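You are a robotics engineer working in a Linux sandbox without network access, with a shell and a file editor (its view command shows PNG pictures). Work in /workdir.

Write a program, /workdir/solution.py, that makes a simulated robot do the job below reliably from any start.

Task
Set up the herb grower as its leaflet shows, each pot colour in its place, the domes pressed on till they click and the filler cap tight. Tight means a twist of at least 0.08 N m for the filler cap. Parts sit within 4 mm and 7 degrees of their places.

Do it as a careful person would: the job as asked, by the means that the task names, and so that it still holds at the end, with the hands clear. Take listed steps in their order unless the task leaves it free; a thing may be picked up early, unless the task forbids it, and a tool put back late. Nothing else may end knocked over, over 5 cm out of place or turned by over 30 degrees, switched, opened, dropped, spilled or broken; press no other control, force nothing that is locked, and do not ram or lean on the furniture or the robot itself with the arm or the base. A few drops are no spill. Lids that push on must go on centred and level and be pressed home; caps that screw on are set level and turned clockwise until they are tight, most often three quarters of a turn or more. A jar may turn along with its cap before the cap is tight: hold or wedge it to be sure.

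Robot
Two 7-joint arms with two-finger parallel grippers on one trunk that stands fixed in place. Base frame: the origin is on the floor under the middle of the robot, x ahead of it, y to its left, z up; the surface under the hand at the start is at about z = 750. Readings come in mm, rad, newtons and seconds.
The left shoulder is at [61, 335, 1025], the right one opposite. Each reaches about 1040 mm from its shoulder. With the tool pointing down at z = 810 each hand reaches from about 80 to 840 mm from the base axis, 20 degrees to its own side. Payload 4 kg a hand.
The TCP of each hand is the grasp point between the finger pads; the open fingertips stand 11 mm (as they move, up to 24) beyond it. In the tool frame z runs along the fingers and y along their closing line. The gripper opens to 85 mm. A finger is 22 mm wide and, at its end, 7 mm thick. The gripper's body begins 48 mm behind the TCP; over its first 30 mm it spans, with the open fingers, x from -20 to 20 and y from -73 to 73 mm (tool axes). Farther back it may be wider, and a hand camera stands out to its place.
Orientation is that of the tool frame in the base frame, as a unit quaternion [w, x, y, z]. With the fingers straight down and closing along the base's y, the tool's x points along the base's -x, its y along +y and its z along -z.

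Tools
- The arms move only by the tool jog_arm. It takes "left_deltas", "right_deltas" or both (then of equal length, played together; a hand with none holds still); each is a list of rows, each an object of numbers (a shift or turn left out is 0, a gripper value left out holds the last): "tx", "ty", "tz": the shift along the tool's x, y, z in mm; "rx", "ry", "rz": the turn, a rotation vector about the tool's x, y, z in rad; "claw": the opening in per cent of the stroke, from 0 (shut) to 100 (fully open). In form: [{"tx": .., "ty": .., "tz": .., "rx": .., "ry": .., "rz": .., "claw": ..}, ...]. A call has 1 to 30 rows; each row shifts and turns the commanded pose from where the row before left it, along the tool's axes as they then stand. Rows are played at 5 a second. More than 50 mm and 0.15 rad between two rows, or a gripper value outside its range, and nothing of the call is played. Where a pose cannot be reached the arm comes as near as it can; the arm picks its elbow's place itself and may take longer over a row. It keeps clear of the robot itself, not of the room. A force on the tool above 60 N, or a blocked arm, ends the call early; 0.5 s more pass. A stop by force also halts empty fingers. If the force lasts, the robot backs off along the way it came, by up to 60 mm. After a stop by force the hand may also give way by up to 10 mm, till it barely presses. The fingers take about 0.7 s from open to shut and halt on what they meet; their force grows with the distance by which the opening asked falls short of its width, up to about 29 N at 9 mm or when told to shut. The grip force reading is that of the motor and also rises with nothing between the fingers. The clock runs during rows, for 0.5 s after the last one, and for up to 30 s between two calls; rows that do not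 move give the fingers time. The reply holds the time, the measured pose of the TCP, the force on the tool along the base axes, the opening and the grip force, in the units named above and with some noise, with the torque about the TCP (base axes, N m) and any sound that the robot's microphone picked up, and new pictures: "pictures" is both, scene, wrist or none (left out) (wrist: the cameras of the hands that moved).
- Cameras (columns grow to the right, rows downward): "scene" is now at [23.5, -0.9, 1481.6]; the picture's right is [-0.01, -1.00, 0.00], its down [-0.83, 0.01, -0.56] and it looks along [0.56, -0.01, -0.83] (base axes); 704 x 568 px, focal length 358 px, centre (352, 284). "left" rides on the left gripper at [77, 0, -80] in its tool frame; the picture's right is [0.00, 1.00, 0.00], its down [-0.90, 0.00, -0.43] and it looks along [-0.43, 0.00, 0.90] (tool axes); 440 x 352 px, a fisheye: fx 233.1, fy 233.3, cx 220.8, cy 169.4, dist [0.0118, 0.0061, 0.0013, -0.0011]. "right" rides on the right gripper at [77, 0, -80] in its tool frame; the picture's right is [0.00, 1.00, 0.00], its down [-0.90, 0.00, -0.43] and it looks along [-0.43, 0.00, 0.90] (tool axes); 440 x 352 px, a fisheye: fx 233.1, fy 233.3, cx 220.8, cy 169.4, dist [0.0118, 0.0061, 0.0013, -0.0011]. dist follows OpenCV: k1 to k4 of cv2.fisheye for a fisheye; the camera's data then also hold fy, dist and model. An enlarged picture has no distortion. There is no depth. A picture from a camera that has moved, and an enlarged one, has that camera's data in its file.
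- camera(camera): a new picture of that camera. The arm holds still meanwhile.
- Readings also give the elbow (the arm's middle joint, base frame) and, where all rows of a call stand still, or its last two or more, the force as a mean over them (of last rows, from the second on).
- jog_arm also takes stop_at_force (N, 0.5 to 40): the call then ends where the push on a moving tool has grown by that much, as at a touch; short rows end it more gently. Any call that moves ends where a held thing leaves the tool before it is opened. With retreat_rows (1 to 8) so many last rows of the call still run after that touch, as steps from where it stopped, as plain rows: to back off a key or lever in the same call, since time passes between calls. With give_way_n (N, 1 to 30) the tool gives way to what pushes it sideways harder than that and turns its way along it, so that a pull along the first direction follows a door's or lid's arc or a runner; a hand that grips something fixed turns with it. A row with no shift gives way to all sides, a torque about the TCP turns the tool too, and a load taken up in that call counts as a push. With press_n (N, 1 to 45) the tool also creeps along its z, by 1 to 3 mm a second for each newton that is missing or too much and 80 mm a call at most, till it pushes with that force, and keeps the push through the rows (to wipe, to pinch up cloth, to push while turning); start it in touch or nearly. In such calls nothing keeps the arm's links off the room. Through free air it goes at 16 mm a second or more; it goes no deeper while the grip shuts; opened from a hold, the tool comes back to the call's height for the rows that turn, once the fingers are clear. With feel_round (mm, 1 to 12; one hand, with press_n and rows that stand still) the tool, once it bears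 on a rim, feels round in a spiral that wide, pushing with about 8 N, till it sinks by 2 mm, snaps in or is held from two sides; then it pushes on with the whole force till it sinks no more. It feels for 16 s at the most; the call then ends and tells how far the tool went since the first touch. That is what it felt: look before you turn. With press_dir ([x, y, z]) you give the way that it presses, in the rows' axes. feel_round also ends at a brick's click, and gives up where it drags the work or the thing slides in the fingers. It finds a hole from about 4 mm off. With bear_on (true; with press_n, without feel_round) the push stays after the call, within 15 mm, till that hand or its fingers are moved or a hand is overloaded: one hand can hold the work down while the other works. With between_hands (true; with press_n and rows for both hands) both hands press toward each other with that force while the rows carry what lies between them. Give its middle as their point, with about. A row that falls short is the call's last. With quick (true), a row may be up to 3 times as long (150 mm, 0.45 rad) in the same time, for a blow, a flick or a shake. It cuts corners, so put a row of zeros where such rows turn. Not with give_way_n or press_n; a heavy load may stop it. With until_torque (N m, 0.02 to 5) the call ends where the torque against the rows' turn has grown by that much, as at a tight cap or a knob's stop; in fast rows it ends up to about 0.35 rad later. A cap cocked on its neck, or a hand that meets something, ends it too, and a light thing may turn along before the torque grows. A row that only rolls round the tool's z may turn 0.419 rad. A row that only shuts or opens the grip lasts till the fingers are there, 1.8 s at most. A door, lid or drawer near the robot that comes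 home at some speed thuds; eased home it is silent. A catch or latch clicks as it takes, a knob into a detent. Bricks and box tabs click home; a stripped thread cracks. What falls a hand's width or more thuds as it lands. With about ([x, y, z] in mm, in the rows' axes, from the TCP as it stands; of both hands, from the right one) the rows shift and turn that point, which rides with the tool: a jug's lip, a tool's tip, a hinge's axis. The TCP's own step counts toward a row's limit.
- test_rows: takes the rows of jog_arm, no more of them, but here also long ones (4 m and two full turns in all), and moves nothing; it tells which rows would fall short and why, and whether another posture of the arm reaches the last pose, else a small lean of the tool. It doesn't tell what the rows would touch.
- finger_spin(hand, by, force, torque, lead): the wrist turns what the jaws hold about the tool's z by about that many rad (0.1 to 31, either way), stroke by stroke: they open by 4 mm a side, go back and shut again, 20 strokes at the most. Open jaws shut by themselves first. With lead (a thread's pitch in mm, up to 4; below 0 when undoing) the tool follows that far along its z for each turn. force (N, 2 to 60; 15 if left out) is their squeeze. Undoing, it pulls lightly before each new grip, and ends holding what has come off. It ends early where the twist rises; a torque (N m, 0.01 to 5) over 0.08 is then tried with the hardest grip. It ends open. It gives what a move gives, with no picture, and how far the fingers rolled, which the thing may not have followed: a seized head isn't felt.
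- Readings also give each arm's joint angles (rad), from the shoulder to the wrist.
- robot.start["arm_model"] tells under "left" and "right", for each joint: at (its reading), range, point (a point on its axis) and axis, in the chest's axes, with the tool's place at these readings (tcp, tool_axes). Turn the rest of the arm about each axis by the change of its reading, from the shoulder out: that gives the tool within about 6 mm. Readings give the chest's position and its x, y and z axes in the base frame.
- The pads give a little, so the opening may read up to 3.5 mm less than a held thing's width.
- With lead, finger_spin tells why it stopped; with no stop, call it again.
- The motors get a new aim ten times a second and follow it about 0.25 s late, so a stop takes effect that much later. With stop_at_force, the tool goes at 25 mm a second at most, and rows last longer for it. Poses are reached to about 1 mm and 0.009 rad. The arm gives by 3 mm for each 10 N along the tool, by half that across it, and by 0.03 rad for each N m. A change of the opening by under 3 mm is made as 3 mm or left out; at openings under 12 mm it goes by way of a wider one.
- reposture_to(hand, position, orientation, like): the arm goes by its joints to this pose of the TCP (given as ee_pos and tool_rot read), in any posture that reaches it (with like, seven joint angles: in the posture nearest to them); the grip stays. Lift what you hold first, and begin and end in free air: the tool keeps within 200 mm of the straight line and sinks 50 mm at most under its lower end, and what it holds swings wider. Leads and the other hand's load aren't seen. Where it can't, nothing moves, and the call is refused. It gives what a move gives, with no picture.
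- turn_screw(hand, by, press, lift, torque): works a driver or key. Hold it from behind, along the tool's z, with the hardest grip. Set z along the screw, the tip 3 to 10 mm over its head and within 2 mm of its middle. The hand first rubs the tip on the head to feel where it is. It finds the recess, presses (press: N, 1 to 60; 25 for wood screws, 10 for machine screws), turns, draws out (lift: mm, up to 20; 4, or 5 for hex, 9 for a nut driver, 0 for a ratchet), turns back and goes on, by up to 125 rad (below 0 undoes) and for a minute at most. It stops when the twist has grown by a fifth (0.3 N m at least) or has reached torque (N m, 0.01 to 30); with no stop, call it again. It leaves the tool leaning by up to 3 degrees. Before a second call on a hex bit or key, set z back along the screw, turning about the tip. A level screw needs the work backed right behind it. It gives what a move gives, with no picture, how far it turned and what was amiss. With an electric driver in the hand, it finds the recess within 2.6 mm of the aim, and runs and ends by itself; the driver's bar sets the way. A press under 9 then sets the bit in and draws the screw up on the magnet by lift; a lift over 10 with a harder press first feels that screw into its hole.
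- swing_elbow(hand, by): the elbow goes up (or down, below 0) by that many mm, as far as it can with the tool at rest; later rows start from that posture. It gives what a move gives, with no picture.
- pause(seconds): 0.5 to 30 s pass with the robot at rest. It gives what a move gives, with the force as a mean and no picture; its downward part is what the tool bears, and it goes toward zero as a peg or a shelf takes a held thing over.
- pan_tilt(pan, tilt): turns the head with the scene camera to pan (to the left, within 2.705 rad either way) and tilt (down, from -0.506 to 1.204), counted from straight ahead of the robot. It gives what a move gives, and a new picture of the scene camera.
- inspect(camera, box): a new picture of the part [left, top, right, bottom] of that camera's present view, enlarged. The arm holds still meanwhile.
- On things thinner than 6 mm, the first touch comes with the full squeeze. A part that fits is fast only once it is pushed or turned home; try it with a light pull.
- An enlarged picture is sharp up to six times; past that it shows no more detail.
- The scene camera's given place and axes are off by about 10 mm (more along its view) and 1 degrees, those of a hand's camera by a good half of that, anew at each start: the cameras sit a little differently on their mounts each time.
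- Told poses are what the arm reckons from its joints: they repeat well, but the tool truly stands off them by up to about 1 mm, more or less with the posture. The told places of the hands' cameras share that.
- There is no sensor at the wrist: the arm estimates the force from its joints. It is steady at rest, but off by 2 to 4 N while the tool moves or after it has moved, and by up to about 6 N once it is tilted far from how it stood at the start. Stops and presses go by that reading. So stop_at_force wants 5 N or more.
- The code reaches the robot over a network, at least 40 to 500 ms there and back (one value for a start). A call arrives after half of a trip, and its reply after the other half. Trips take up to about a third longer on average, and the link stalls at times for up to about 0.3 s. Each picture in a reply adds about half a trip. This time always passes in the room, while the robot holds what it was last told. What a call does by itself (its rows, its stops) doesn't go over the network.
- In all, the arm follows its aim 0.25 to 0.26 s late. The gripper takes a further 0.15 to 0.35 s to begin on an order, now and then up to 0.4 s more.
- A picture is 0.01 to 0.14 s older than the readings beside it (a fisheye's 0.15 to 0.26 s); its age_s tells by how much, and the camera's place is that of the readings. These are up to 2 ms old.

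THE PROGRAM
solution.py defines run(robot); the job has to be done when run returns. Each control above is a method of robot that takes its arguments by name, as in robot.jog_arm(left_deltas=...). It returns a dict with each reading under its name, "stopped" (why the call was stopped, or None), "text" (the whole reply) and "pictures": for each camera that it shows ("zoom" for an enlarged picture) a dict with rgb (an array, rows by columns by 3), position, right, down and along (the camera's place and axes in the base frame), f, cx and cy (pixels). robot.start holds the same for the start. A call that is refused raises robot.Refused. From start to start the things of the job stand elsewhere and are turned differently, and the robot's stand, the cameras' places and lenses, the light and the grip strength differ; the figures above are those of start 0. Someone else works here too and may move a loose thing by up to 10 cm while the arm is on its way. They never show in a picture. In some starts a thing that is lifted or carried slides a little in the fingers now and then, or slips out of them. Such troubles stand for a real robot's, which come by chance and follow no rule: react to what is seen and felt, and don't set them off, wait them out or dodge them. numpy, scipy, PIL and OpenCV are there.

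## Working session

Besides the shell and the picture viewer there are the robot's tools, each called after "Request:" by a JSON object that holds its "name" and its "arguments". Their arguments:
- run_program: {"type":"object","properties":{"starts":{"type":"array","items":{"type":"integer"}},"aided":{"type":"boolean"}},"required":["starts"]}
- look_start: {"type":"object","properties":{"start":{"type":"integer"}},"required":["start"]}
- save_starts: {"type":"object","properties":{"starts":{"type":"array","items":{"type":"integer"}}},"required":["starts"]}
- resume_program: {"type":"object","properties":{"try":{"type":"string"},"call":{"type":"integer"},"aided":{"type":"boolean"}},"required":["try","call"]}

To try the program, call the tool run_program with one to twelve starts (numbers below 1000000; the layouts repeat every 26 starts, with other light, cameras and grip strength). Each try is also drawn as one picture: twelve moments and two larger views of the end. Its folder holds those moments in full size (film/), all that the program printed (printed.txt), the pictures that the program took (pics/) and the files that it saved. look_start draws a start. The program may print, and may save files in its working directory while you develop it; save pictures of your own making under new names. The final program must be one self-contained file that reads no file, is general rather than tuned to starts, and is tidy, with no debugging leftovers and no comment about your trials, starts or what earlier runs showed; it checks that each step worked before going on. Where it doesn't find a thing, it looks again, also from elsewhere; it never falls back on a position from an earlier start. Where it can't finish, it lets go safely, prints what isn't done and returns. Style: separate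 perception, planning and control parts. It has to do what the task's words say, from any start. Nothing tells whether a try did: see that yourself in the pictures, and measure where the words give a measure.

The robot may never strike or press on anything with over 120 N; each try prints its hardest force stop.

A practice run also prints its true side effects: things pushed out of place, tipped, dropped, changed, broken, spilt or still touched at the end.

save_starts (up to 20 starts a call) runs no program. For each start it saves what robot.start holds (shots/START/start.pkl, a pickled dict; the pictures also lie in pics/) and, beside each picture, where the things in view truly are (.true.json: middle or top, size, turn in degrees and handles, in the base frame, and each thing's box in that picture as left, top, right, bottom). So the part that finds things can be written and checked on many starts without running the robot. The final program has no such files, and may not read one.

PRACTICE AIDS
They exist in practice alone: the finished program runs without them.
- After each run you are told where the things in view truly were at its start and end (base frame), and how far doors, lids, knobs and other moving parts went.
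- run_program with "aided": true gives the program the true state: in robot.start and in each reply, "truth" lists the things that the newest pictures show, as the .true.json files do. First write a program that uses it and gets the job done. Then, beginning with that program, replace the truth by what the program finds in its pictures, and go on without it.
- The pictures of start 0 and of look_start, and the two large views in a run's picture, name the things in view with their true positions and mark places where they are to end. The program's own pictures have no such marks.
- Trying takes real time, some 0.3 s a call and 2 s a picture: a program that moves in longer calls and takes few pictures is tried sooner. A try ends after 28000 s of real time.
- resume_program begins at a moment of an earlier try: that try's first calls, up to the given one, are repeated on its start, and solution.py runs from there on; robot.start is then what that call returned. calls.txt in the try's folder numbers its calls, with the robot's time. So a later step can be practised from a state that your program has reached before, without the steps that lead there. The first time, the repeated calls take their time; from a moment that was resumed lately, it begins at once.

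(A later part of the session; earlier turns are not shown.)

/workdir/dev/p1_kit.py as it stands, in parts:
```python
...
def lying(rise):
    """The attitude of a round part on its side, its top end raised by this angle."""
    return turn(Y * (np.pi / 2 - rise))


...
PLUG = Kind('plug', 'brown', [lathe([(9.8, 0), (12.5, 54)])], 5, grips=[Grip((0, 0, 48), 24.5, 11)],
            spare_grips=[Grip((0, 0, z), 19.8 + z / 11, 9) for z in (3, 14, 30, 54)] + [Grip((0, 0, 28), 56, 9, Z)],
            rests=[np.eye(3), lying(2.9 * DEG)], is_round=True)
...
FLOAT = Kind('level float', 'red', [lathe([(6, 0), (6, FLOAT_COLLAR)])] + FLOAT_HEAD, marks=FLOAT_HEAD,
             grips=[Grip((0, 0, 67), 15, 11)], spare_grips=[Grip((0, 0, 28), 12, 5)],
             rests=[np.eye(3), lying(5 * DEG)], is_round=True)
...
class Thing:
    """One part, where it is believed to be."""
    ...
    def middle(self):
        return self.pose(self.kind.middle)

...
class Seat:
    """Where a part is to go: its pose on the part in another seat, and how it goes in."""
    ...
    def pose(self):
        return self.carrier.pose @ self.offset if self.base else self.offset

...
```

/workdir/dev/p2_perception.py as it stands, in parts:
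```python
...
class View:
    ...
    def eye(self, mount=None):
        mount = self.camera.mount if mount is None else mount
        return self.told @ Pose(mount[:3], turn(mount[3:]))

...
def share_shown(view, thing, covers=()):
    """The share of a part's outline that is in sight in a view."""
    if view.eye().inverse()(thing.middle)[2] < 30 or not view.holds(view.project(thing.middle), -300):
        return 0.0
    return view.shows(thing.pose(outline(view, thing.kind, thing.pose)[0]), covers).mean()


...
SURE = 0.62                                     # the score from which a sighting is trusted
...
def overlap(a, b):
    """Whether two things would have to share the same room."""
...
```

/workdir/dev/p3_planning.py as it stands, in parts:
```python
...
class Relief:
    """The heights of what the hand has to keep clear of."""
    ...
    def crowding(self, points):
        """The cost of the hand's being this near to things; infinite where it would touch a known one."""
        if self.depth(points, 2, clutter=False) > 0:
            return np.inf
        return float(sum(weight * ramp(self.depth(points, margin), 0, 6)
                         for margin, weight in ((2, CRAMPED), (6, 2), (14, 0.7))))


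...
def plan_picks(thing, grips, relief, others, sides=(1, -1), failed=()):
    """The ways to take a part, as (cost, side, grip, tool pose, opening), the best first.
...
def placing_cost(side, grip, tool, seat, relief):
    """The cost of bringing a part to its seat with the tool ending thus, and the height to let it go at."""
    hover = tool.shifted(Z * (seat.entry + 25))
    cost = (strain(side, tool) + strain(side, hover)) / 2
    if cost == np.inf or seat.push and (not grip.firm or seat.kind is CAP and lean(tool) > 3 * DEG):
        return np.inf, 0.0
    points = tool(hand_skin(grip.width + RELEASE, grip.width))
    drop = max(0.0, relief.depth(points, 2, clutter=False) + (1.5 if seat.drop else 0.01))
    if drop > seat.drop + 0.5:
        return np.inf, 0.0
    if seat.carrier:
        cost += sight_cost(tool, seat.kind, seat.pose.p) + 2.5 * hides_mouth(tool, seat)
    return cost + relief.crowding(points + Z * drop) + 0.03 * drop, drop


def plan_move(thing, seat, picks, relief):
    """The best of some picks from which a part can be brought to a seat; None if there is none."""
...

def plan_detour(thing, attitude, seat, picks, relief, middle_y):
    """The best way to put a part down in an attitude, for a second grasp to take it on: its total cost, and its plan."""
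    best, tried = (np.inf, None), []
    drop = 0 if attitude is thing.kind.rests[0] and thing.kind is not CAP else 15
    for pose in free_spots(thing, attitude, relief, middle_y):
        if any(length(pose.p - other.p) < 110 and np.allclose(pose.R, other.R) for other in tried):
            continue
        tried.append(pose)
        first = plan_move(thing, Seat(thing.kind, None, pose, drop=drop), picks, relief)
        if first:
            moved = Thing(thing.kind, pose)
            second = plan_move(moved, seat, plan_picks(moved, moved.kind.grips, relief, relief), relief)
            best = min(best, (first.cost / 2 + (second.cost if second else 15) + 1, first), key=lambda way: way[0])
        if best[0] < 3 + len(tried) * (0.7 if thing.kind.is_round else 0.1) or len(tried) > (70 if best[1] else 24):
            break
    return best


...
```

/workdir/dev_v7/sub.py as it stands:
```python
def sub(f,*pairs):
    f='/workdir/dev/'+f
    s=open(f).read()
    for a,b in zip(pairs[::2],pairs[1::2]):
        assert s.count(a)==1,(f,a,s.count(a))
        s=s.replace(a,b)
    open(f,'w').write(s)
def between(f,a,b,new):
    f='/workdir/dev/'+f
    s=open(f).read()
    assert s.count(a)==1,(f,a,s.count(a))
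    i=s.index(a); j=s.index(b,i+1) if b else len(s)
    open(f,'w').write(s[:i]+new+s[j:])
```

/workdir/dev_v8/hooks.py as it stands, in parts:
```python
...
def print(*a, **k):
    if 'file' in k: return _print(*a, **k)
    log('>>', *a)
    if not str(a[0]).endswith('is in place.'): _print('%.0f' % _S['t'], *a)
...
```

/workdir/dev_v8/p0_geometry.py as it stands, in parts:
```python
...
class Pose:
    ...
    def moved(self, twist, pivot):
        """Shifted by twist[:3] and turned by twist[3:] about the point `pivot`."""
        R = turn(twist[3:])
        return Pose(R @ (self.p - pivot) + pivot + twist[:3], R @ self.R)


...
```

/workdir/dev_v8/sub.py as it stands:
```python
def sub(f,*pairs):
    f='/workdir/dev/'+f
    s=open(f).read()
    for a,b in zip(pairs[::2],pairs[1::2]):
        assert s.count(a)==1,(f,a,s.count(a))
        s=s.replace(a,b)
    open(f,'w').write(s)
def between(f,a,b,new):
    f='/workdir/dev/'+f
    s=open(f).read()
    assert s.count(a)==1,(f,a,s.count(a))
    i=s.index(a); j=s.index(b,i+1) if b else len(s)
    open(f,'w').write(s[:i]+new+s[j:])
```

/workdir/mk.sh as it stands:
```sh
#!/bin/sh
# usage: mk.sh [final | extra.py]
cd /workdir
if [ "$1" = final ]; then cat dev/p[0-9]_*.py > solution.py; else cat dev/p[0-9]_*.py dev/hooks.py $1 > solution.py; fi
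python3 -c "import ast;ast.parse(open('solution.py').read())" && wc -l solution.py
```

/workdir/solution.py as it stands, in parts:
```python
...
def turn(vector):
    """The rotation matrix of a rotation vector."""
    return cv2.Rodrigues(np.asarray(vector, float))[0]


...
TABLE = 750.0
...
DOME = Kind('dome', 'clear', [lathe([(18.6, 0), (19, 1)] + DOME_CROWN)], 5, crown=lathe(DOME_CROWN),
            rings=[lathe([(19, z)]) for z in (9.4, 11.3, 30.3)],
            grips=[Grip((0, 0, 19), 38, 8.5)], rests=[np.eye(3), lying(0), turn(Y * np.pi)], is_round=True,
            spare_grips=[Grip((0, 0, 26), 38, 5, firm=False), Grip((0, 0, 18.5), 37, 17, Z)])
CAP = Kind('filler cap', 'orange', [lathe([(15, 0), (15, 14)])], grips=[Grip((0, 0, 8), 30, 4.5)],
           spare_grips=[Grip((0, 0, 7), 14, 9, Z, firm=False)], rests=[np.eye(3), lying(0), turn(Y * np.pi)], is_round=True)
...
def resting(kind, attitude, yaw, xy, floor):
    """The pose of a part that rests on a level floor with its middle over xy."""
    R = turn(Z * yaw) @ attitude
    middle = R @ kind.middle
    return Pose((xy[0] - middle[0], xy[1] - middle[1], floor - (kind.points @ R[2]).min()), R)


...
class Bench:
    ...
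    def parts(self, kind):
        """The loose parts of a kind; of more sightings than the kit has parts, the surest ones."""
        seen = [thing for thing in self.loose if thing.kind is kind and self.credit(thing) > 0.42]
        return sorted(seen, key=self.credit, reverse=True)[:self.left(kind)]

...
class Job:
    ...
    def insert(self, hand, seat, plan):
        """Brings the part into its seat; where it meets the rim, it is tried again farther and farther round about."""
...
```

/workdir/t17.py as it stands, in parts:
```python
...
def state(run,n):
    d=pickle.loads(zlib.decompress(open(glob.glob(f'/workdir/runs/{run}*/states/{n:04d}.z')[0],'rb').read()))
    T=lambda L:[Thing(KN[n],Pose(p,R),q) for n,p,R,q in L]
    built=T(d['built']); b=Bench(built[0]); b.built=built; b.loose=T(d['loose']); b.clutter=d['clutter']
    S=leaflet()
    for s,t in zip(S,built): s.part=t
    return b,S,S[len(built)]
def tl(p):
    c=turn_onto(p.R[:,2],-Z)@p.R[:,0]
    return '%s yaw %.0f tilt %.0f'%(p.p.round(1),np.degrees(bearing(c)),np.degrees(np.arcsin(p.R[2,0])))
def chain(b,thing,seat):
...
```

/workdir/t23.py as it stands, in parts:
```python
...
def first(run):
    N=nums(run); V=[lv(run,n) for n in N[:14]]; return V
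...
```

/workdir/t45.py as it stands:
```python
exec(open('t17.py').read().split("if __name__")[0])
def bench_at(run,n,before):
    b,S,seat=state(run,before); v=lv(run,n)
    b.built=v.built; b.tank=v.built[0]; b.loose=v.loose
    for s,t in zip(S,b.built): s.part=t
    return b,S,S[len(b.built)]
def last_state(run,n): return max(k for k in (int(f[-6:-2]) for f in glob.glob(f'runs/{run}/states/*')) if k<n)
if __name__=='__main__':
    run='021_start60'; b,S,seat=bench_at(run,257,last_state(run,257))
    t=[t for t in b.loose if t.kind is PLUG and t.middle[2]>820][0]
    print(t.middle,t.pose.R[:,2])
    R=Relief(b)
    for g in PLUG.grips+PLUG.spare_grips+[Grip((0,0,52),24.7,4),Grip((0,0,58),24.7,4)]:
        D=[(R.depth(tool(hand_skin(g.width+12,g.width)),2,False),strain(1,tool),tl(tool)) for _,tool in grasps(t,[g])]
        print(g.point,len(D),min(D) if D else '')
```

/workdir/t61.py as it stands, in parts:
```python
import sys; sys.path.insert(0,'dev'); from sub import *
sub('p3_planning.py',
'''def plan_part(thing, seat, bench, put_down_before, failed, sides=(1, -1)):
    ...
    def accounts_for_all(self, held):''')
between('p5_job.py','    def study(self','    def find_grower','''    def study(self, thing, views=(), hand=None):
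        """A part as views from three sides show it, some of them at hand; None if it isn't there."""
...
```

```bash
cd /workdir; grep -n ">>\|study\|plan \|notice \[[0-9]*\]" runs/035_start133/log.txt | cut -c1-200 | head -40; echo; grep -n ">>\|study" runs/034_start129/log.txt | cut -c1-160 | tail -8; grep -n -A9 "plan plug \[68" runs/034_start129/log.txt | cut -c1-170 | tail -12
```

```text
9: 666.7     notice [403] 0.5s dome [ 420.5 -118.9  768.5] tilt 180 0.67
11: 666.7   plan dome [ 420.5 -118.9  768.5] 15.5s cost 3.5 side -1 pick [ 414.7 -113.1  783.9] yaw 135 tilt -40 gap 64 drop 15.3 -> STOP [ 422.7 -136.   774.8] yaw 142 tilt 33
13: 685.4     notice [406] 0.2s dome [ 421.3 -119.   768.5] tilt 180 0.79
16: 692.5     study [406, 409, 412] 5.6s dome [ 421.3 -119.   768.5] -> [ 421.3 -118.7  768.5] tilt 180 bottom 750.0 0.74 true-err [0.3 0.3 0.5] tilt 180 yaw -53.0
17: 692.5   plan dome [ 421.3 -118.7  768.5] 8.1s cost 3.5 side -1 pick [ 415.5 -112.9  783.9] yaw 135 tilt -40 gap 64 drop 15.4 -> STOP [ 422.7 -136.1  774.7] yaw 142 tilt 32
26: 724.9   plan dome [ 419.1 -119.4  769. ] 0.5s cost 5.5 side -1 pick [ 413.7 -110.   782.5] yaw -60 tilt 55 gap 64 drop 0.3 -> seat [532.1 -13.3 857.7] yaw -90 tilt -35
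29: 733.5     notice [426] 0.3s dome [415.1 -80.3 768.5] tilt 180 0.77
31: 736.1     notice [429] 0.2s dome [415.1 -79.9 768.5] tilt 180 0.74
32: 736.1   plan dome [ 649.1 -509.2  768.5] 0.8s cost 2.4 side -1 pick [ 650.5 -504.   785.7] yaw 75 tilt -25 gap 64 drop 0.0 -> seat [535.9  -3.6 864. ] yaw -45 tilt -25
34: 742.6     notice [432] 1.7s dome [ 649.9 -508.8  768.5] 0.97
37: 752.2     study [432, 435, 438] 5.5s dome [ 649.9 -508.8  768.5] -> [ 649.5 -509.7  768.5] tilt 0 bottom 750.0 0.94 
38: 752.2   plan dome [ 649.5 -509.7  768.5] 0.9s cost 2.4 side -1 pick [ 650.9 -504.6  785.7] yaw 75 tilt -25 gap 64 drop 0.0 -> seat [535.2  -4.1 864. ] yaw -54 tilt -25
66: 809.5 >> The dome is in place.
71: 821.4     study [468, 471, 474] 5.4s dome [415.1 -79.9 768.5] -> None
72: 821.4 >> Starting this step anew: no grasp on a dome is free.
131: 891.6   plan dome [890.   19.8 768.5] 127.3s cost 35.2 side -1 pick [881.6  14.9 794. ] yaw 30 tilt 50 gap 64 drop 0.0 -> STOP [ 422.5 -168.2  794. ] yaw 105 tilt 50
136: 932.2     study [518, 521, 524] 3.8s dome [890.   19.8 768.5] -> None
139: 945.1     notice [529] 1.2s 
141: 949.6     notice [532] 1.1s 
145: 962.3     study [535, 538, 541] 5.5s dome [365.7 -87.9 768.5] -> [365.5 -88.4 768.5] tilt 180 bottom 750.0 0.76 true-err [-0.5 -0.4  0.5] tilt 180 yaw -86.0
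146: 962.3   plan dome [365.5 -88.4 768.5] 16.3s cost 3.4 side 1 pick [370.7 -79.4 781.5] yaw -120 tilt 55 gap 64 drop 0.6 -> STOP [372.4 -89.5 779.3] yaw -118 tilt -35
149: 996.3     notice [546] 0.2s dome [365.9 -88.4 768.5] tilt 180 0.74
152:1003.6     study [546, 549, 552] 6.4s dome [365.9 -88.4 768.5] -> [366.1 -88.  768.5] tilt 180 bottom 750.0 0.73 true-err [ 0.1 -0.   0.5] tilt 180 yaw -86.0
153:1003.6   plan dome [366.1 -88.  768.5] 10.3s cost 3.4 side 1 pick [371.3 -79.  781.5] yaw -120 tilt 55 gap 64 drop 0.1 -> STOP [374.4 -90.6 779.3] yaw -122 tilt -35
162:1038.5   plan dome [380.3 -78.8 769. ] 0.3s cost 4.8 side 1 pick [385.  -70.6 784.3] yaw -120 tilt 45 gap 64 drop 0.1 -> seat [519.1 -86.5 856.3] yaw -150 tilt -45
164:1042.5     notice [565] 0.3s dome [373.5 -79.1 768.5] 0.64
167:1049.6     study [565, 568, 571] 6.6s dome [373.5 -79.1 768.5] -> [376.2 -76.8 769. ] tilt 90 bottom 750.0 0.74 true-err [0.2 0.2 0. ] tilt 89 yaw -30.0
168:1049.6   plan dome [376.2 -76.8 769. ] 0.3s cost 4.7 side 1 pick [381.4 -68.1 783.5] yaw -121 tilt 50 gap 64 drop 0.3 -> seat [518.3 -82.6 857. ] yaw -165 tilt -40
194:1095.9 >> The dome is in place.

72: 459.7     study [257, 260, 263] 4.4s plug [ 413.7 -236.4  777. ] -> [ 413.5 -236.7  777. ] tilt 0 bottom 750.0 0.90 true-err [-0.5  0.3 -0. ] tilt 0 yaw 178
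91: 489.8 >> The plug is in place.
99: 509.5     study [282, 285, 288] 5.7s plug [ 363.4 -156.8  777. ] -> [ 363.3 -157.   777. ] tilt 0 bottom 750.0 0.88 true-err [ 0.3 -0.  -0. ] tilt 0 yaw -24
118: 541.5 >> The plug is in place.
125: 564.0     study [309, 312, 315] 5.4s plug [686.3   6.1 761.2] -> [686.1   6.2 761.2] tilt 87 bottom 750.0 0.77 true-err [1.1 0.2 0.2] tilt 87 yaw 33.0
131: 588.7     study [318, 321, 324] 5.0s plug [686.    5.8 761.2] -> [686.    6.2 761.2] tilt 87 bottom 750.0 0.81 true-err [1.  0.2 0.2] tilt 87 yaw 33.0
149: 641.7     study [341, 344, 347] 5.4s plug [579.5 162.6 761.2] -> [579.4 162.9 761.2] tilt 87 bottom 750.0 0.82 true-err [ 0.4 -0.1  0.2] tilt 87 yaw -90.0
168: 672.2 >> The plug is in place.
130- 588.7   #323 jog_ l 16  [686.5  73.2 859.5] yaw -90 tilt 55 F [1.5, 0.8, 0.8] g 85.1 q [-0.4  1.7 -1.7  1.1  0.9  1.1  1.1]  
131- 588.7     study [318, 321, 324] 5.0s plug [686.    5.8 761.2] -> [686.    6.2 761.2] tilt 87 bottom 750.0 0.81 true-err [1.  0.2 0.2] tilt 87 yaw 33.0
132: 588.7   plan plug [686.    6.2 761.2] 5.9s cost 35.1 side 1 pick [690.8   8.3 772.7] yaw 23 tilt 5 gap 68 drop 0.0 -> STOP [579.1 154.4 772.7] yaw -100 tilt 5
133- 605.8   #326 jog_ l 25  [680.5   8.6 809.7] yaw 23 tilt 5 F [0.2, 0.5, -0.7] g 68.5 q [ 0.3  1.2 -0.8  0.7  0.9  1.4 -1.2]  
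134- 607.1   #327 jog_ l 3 {'stop_at_force': 7} [690.4   7.7 809.2] yaw 23 tilt 5 F [0.0, 0.9, -1.3] g 68.5 q [ 0.3  1.3 -0.8  0.6  0.9  1.4 -1.2]  
135- 607.1     fit 328 plug q 0.86 moved [-0.1 -0.5  0. ] [-0. -0. -0.] true-err [ 0.9 -0.3  0.2] tilt 87 yaw 33.0
136- 610.2   #329 jog_ l 10 {'stop_at_force': 7} [691.7   9.  772.7] yaw 23 tilt 5 F [0.5, 0.1, 0.0] g 68.5 q [ 0.3  1.3 -0.8  0.7  0.9  1.3 -1.2]  
137- 612.2   #330 jog_ l 1  [691.6   8.8 772.8] yaw 23 tilt 5 F [0.4, 0.1, 0.1] g 56.2 q [ 0.3  1.3 -0.8  0.7  0.9  1.3 -1.2]  
138- 619.2   #332 jog_ l 30  [577.9 153.8 787.4] yaw -100 tilt 5 F [-0.4, -0.6, 0.2] g 56.2 q [-0.3  1.3 -1.3  1.4  1.2  1.3  0.7]  
139- 620.1   #333 jog_ l 1  [578.  154.  787.4] yaw -100 tilt 5 F [-0.4, -0.6, 0.2] g 56.2 q [-0.3  1.3 -1.3  1.4  1.2  1.3  0.7]  
140- 622.6   #334 jog_ l 10 {'stop_at_force': 7} [578.1 153.3 772.9] yaw -100 tilt 5 F [0.0, -1.4, 2.1] g 56.2 q [-0.3  1.3 -1.3  1.5  1.2  1.3  0.7]  stopped in row 9 (l
141- 623.9   #335 jog_ l 1  [578.1 153.4 772.8] yaw -100 tilt 5 F [0.1, -1.3, 1.3] g 67.3 q [-0.3  1.3 -1.3  1.5  1.2  1.3  0.7]  
```

```bash
cd /workdir; python3 - <<'E'
import sys; sys.path.insert(0,'dev')
from sub import *
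sub('p3_planning.py',"    return cost + relief.crowding(points + Z * drop) + 0.03 * drop, drop","    return cost + relief.crowding(points + Z * drop) + (0.03 if seat.carrier else 0.12) * drop, drop")
E
rm -rf dev_v9; cp -r dev dev_v9; ./mk.sh final; python3 -m pyflakes solution.py 2>&1 | head; awk 'length>125' solution.py | wc -l; grep -n "open(\|pickle\|truth\|log(" solution.py | head; diff <(cat dev_v8/p[0-9]_*.py) solution.py | grep '^>' | cut -c1-150; python3 - <<'E'
exec(open('t45.py').read().split("if __name__=='__main__':\n    run")[0])
b,S,seat=state('031_start133',390); t=b.parts(DOME)[0]; t.pose=resting(DOME,turn(Y*np.pi),0,(421,-119),TABLE); chain(b,t,seat)
b,S,seat=state('031_start134',last_state('031_start134',513)); t=b.parts(CAP)[0]; t.pose=resting(CAP,turn(Y*np.pi),0,(421,-119),TABLE); chain(b,t,seat)
b,S,seat=state('031_start134',last_state('031_start134',123)); t=b.parts(seat.kind)[0]; t.pose=resting(seat.kind,turn(Y*np.pi),0,(421,250),TABLE); chain(b,t,seat)
E
```

```text
2338 solution.py
python3.13: No module named pyflakes
1
433:    value = np.log(cv2.GaussianBlur(rgb.astype(np.float32), (0, 0), 0.8) + 6)
719:        image = np.log(cv2.GaussianBlur(view.rgb, (0, 0), self.blur) + 20)
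978:        light = sample(np.log(view.rgb[..., 2] + 6), pixels)
>                  rests=None, is_round=False, shading=None, alike=(), crown=None, sides=None):
>         self.crown = crown                      # the piece that alone has its colour while it stands on end
>         self.sides = sides                      # faces of which only the uppermost shows, in place of the marks
>     def marks_at(self, pose):
>         return [max(self.sides, key=lambda side: side.mean(0) @ pose.R[2])] if self.sides else self.marks
> 
>         on_end = self.crown is not None and abs(pose.R[2, 2]) > 0.9
>         return [pose(piece) for piece in ([self.crown] if on_end else self.marks_at(pose))]
>         kind.colour, kind.sides = colour or self.colour, None
>             grips=[Grip((0, 0, 19), 38, 8.5)], rests=[np.eye(3), lying(0), turn(Y * np.pi)], is_round=True,
> POLE = Kind('lamp pole', 'grey', [box((-6, 6), (-10, 10), (0, POLE_LENGTH))], shading=+1,
>             rests=[lying(0), turn(X * np.pi / 2) @ lying(0)], alike=np.eye(3) * np.pi,
>             sides=[box(xs, ys, (0, POLE_LENGTH)) for sign in (-1, 1)
>                    for xs, ys in (((6 * sign,), (-10, 10)), ((-6, 6), (10 * sign,)))],
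>             grips=[Grip((0, 0, z), width, depth, axis, firm=z != 95)
>                    for width, depth, axis in ((20, 5, Y), (12, 8, X)) for z in (150, 40, 95)])
>         up = max((self.pose.R @ rest[2] for rest in self.kind.rests), key=lambda axis: abs(axis[2]))
>     found, marks = [], kind.marks_at(pose)
>     for index, mark in enumerate(marks):
>         covers = kind.solids[index + 1:len(marks)] if flat else marks[:index] + marks[index + 1:]
>     ways = [improved(resting(kind, rest, yaw, thing.middle, TABLE), np.c_[shifts, 0 * shifts], 12)
>             for rest in kind.rests for yaw in np.arange(0, 360, 10) * DEG]
>                 for mark in self.kind.marks_at(pose):
> def shows_in_seat(view, seat, pose, quality):
>     """Whether a fit of this quality means that a part is in its seat; some outlines are easily met by other things."""
>     if seat.kind is POLE:
>         top = view.cover([pose(plate((-5, 5), (-9, 9), POLE_LENGTH))])
>         return quality > 0.45 and view.likeness('grey')[top].sum() > 0.7 * top.sum()
>     return quality > 0.6 and (seat.kind not in (PLUG, DOME) or shows_sprout(view, seat.carrier) == (seat.kind is PLUG))
> 
> 
>     return cost + relief.crowding(points + Z * drop) + (0.03 if seat.carrier else 0.12) * drop, drop
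>         for attitude in kind.rests[:2 if kind.is_round else 1]:
> def plan_approach(side, pose, points, relief):
>     """Where to feel one's way to a tool pose from, if that is close to things: from above it, or else from the front."""
>     starts, rise = [], 0.0
>     for back in range(0, 81, 10):
>         drawn = pose.shifted(-X * back)
>         rise = max(rise, relief.depth(drawn(points), 2, clutter=False) + 8)
>         starts.append(drawn.shifted(Z * max(rise, relief.depth(drawn(points), 2) + 8)))
>     return next((start for start in starts if strain(side, start) < np.inf), starts[0])
> 
> 
>         self.fell_at = {}                       # for each kind, where a part of it last left the fingers
>             place = self.fell_at.get(kind, self.bench.tank.middle)
>         if self.failed or part.kind in self.fell_at or part.score < SURE or share_shown(view, part, self.bench.built) < 0.7:
>         return not part.kind.is_round or part.upright and fit_resting([view], part, 3.0, self.bench.built)[1] > 0.8
>         points = hand_skin(plan.gap, plan.grip.width)
>         over = plan.pick.shifted(Z * (thing.top + 14 - plan.pick(points)[:, 2].min()))
>         start = plan_approach(hand.side, over, points, Relief(self.bench))
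>         self.go(hand, start, plan.gap)
>         if length(start.p - over.p) > 0 and hand.feel_to(over):
>             hand.follow([Pose((*hand.pose.p[:2], start.p[2]), start.R), start])
>         deep_enough = end.p[2] + max(4 if seat.kind is DOME else 2.5, 0.4 * (seat.entry - drop - 20))
>         if hand.pose.p[2] < end.p[2] - 14:
>             raise Trouble(f'nothing is there to take the {seat.kind.name}')
>         if seat.kind is DOME and 'snap' not in hand.sounds and hand.pose.p[2] < deep_enough:
>             there = shows_in_seat(views[-1], seat, pose, quality)
>         """Makes fast the part that the hand has brought into its seat, and books it as mounted if it is.
> 
>         It has to be seen there, unless it was felt to go home.
>         """
>         if pose or seat.push:
>             self.book(seat, pose or seat.pose, fast and (sits or not pose))
>         place = self.fell_at[kind] = (hand.pose @ hand.hold)(kind.middle) * (1, 1, 0) + Z * TABLE
>         self.failed, self.grower_found = [], False
>         for _ in range(12):
>                 if restarts > 3:
  17.4s cost 4.8 side -1 grip [ 0.  0. 19.] gap 64 pick [ 415.2 -113.2  783.9] yaw 135 tilt -40 -> STOP [ 422.7 -135.   774.8] yaw 142 tilt 33 tilt 90
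  0.6s cost 5.5 side -1 grip [ 0.  0. 19.] gap 64 pick [ 414.6 -109.3  782.5] yaw -60 tilt 55 -> seat [532.  -12.3 857.7] yaw -90 tilt -35 tilt 0
  55.4s cost 3.7 side -1 grip [0. 0. 8.] gap 56 pick [ 421.  -129.3  775. ] yaw 90 tilt 50 -> STOP [ 411.  -115.3  775.3] yaw 120 tilt -40 tilt 90
  40.6s cost 0.8 side -1 grip [0. 0. 7.] gap 40 pick [ 420.  -130.9  780.3] yaw 40 tilt 0 -> STOP [ 420.  -130.9  780.3] yaw 70 tilt -0 tilt 90
  46.0s cost 0.7 side -1 grip [0. 0. 7.] gap 40 pick [ 420.  -130.9  780.3] yaw 60 tilt 0 -> STOP [ 420.  -130.9  780.3] yaw 60 tilt 0 tilt 90
  46.5s cost 0.7 side -1 grip [0. 0. 7.] gap 40 pick [ 420.  -130.9  780.3] yaw 60 tilt 0 -> STOP [ 420.  -130.9  780.3] yaw 60 tilt 0 tilt 90
  12.4s cost 3.9 side 1 grip [0. 0. 9.] gap 54 pick [426.9 260.2 806.3] yaw -120 tilt 60 -> STOP [403.7 202.7 773.4] yaw -120 tilt -43 tilt 77
  0.3s cost 2.9 side 1 grip [ 0.   0.  45.5] gap 71 pick [432.2 252.2 786.9] yaw 60 tilt -25 -> seat [599.5  -1.5 837.9] yaw -90 tilt 52 tilt 0
```

```bash
cd /workdir; cat > t69.py <<'E'
exec(open('t45.py').read().split("if __name__=='__main__':\n    run")[0])
src=open('dev/p3_planning.py').read()
exec(src.replace('else 0.12)','else %s)'%sys.argv[1]))
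b,S,seat=state('031_start134',last_state('031_start134',513)); print(seat.kind.name,b.tank.middle)
t=b.parts(CAP)[0]; t.pose=resting(CAP,lying(0),0.5,(420,-130),TABLE)
R=Relief(b); O=Relief(b,but=t)
picks=plan_picks(t,CAP.grips,R,O); print(len(picks),[round(p[0],1) for p in picks[:5]])
for att in CAP.rests[:2]:
    t0=time.time(); c,p=plan_detour(t,att,seat,picks,O,b.tank.middle[1]); print(c,p and (tl(p.pick),p.drop,p.seat.pose.p),time.time()-t0)
up=Thing(CAP,resting(CAP,np.eye(3),0,(420,-130),TABLE)); p=plan_move(up,seat,plan_picks(up,CAP.grips,O,O),O); print('upright',p and p.cost)
E
python3 t69.py 0.03 & python3 t69.py 0.12 > tmp/o2; wait; cat tmp/o2
```

```text
filler cap [575.51 -90.91 784.79]
41 [np.float64(0.8), np.float64(0.9), np.float64(1.2), np.float64(1.2), np.float64(1.2)]
inf None 0.5634872913360596
16.463483292103614 ('[ 420.9 -129.5  784. ] yaw 29 tilt 0', 0.0, array([ 420.  , -137.91,  765.  ])) 5.97153115272522
upright 1.036777696944094
filler cap [575.51 -90.91 784.79]
41 [np.float64(0.8), np.float64(0.9), np.float64(1.2), np.float64(1.2), np.float64(1.2)]
inf None 0.5822257995605469
16.463483292103614 ('[ 420.9 -129.5  784. ] yaw 29 tilt 0', 0.0, array([ 420.  , -137.91,  765.  ])) 6.14413857460022
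upright 1.036777696944094
```

```bash
cd /workdir; python3 - <<'E'
import sys; sys.path.insert(0,'dev')
from sub import *
sub('p3_planning.py','''def plan_detour(thing''','''def onward_cost(thing, seat, relief):
    """The cost of taking a part on to its seat from where it is put down, be it by standing it up first."""
    kind, picks = thing.kind, plan_picks(thing, thing.kind.grips, relief, relief)
    direct = plan_move(thing, seat, picks, relief)
    if direct or thing.upright or not kind.is_round:
        return direct.cost if direct else 15
    standing = plan_move(thing, Seat(kind, None, resting(kind, np.eye(3), 0, thing.middle, TABLE), drop=15), picks, relief)
    return min(standing.cost + 2, 15) if standing else 15


def plan_detour(thing''',
'''            moved = Thing(thing.kind, pose)
            second = plan_move(moved, seat, plan_picks(moved, moved.kind.grips, relief, relief), relief)
            best = min(best, (first.cost / 2 + (second.cost if second else 15) + 1, first), key=lambda way: way[0])
''','''            cost = first.cost / 2 + onward_cost(Thing(thing.kind, pose), seat, relief) + 1
            best = min(best, (cost, first), key=lambda way: way[0])
''')
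sub('p5_job.py','''        if self.failed or part.kind in self.fell_at or part.score < SURE or share_shown(view, part, self.bench.built) < 0.7:
            return False
''','''        if self.failed or part.kind in self.fell_at:
            return False
        if part.score < SURE or share_shown(view, part, self.bench.built) < 0.7:
            return False
''')
E
cat > t70.py <<'E'
exec(open('t45.py').read().split("if __name__=='__main__':\n    run")[0])
cases=[(CAP,turn(Y*np.pi),0,(421,-119)),(CAP,lying(0),.5,(420,-130)),(CAP,turn(Y*np.pi),0,(600,130))] if sys.argv[1]=='0' else [(PLUG,PLUG.rests[1],0.,(430,-130)),(PLUG,PLUG.rests[1],3.,(600,130)),(DOME,lying(0),.2,(440,-100)),(DOME,turn(Y*np.pi),0,(600,130)),(FLOAT,FLOAT.rests[1],0.2,(430,-100))]
for kind,att,yaw,xy in cases:
    n={CAP:513,PLUG:250,DOME:400,FLOAT:590}[kind]
    for k in sorted(int(f[-6:-2]) for f in glob.glob('runs/031_start134/states/*')):
        b,S,seat=state('031_start134',k)
        if seat.kind is kind: break
    t=b.parts(kind)[0]; t.pose=resting(kind,att,yaw,xy,TABLE); b.loose=[o for o in b.loose if o is t or not overlap(o,t)]; print(kind.name,xy); chain(b,t,seat)
E
python3 t70.py 0 > tmp/o1 & python3 t70.py 1 > tmp/o2; wait; cat tmp/o1 tmp/o2 | cut -c1-170
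```

```text
filler cap (421, -119)
  15.2s cost 3.8 side -1 grip [0. 0. 8.] gap 56 pick [ 416.7 -111.5  776.6] yaw 120 tilt -40 -> STOP [ 420.  -150.5  773.7] yaw 90 tilt 50 tilt 90
  4.1s cost 3.9 side -1 grip [0. 0. 8.] gap 56 pick [ 420.  -121.2  785.6] yaw 90 tilt -40 -> STOP [ 425.3 -270.8  766.7] yaw 105 tilt 50 tilt 0
  1.5s cost 1.5 side -1 grip [0. 0. 8.] gap 56 pick [ 420.  -250.9  777. ] yaw 45 tilt 0 -> seat [ 520.6 -185.6  853. ] yaw 44 tilt 0 tilt 0
filler cap (420, -130)
  4.2s cost 1.0 side -1 grip [0. 0. 8.] gap 56 pick [ 420.9 -129.5  784. ] yaw 29 tilt 0 -> STOP [ 419.5 -130.   784. ] yaw 120 tilt -0 tilt 90
  3.5s cost 3.7 side -1 grip [0. 0. 8.] gap 56 pick [ 415.2 -122.5  785.6] yaw 120 tilt -40 -> STOP [ 425.3 -270.8  766.7] yaw 105 tilt 50 tilt 0
  1.4s cost 1.5 side -1 grip [0. 0. 8.] gap 56 pick [ 420.  -250.9  777. ] yaw 45 tilt 0 -> seat [ 520.6 -185.6  853. ] yaw 44 tilt 0 tilt 0
filler cap (600, 130)
  11.7s cost 3.6 side 1 grip [0. 0. 8.] gap 56 pick [600.  141.1 774. ] yaw -90 tilt 55 -> STOP [593.3 160.1 775.7] yaw 25 tilt -34 tilt 90
  13.6s cost 3.7 side 1 grip [0. 0. 8.] gap 56 pick [572.4 144.7 786.1] yaw -150 tilt -35 -> STOP [474.9 124.  765.7] yaw -135 tilt 55 tilt 0
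  2.6s cost 1.9 side -1 grip [0. 0. 8.] gap 56 pick [460.  109.1 777. ] yaw 60 tilt 0 -> seat [ 520.6 -185.6  853. ] yaw 29 tilt 0 tilt 0
plug (430, -130)
  2.1s cost 1.9 side -1 grip [ 0.  0. 48.] gap 50 pick [ 451.  -130.   775.4] yaw 0 tilt 0 -> STOP [ 409.5 -190.7  775.4] yaw 120 tilt 0 tilt 87
  0.4s cost 3.3 side -1 grip [ 0.  0. 48.] gap 50 pick [ 405.5 -183.8  777.4] yaw 120 tilt -35 -> seat [603.7 -28.  844.6] yaw 105 tilt 52 tilt 0
plug (600, 130)
  0.3s cost 3.2 side 1 grip [ 0.  0. 48.] gap 50 pick [573.4 133.8 777.8] yaw -8 tilt 25 -> seat [603.7   1.  842.5] yaw 75 tilt -62 tilt 0
dome (440, -100)
  3.0s cost 1.3 side -1 grip [ 0.  0. 19.] gap 64 pick [440.5 -99.9 783.2] yaw 11 tilt 0 -> STOP [419.6 -89.  783.2] yaw 150 tilt -0 tilt 90
  0.5s cost 5.6 side 1 grip [ 0.  0. 19.] gap 64 pick [413.3 -85.4 785.4] yaw -30 tilt 35 -> seat [607.9   0.1 854.6] yaw 60 tilt -55 tilt 0
dome (600, 130)
  12.5s cost 4.2 side 1 grip [ 0.  0. 19.] gap 64 pick [602.7 140.  781.5] yaw -105 tilt 55 -> STOP [567.4 106.6 779. ] yaw -145 tilt -34 tilt 90
  0.2s cost 6.6 side 1 grip [ 0.  0. 19.] gap 64 pick [586.7 114.6 785.4] yaw -150 tilt 35 -> seat [607.9   0.1 854.6] yaw 60 tilt -55 tilt 0
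level float (430, -100)
  2.0s cost 2.8 side -1 grip [ 0.  0. 67.] gap 41 pick [452.7 -95.4 777.8] yaw -169 tilt -15 -> STOP [420.  -67.9 777.8] yaw -90 tilt -15 tilt 85
  0.5s cost 2.9 side 1 grip [ 0.  0. 67.] gap 41 pick [420.  -59.3 778.1] yaw -90 tilt 20 -> seat [531.   19.1 847.3] yaw 59 tilt -65 tilt 0
```

```bash
cd /workdir && cp -r dev dev_v10 && ./mk.sh final && wc -l solution.py && python3 -c "import ast;ast.parse(open('solution.py').read());print('ok')" && python3 -m pyflakes solution.py; grep -n "open(\|pickle\|truth\|imwrite\|np.load\|np.save" solution.py
```

```text
2349 solution.py
2349 solution.py
ok
python3.13: No module named pyflakes
```

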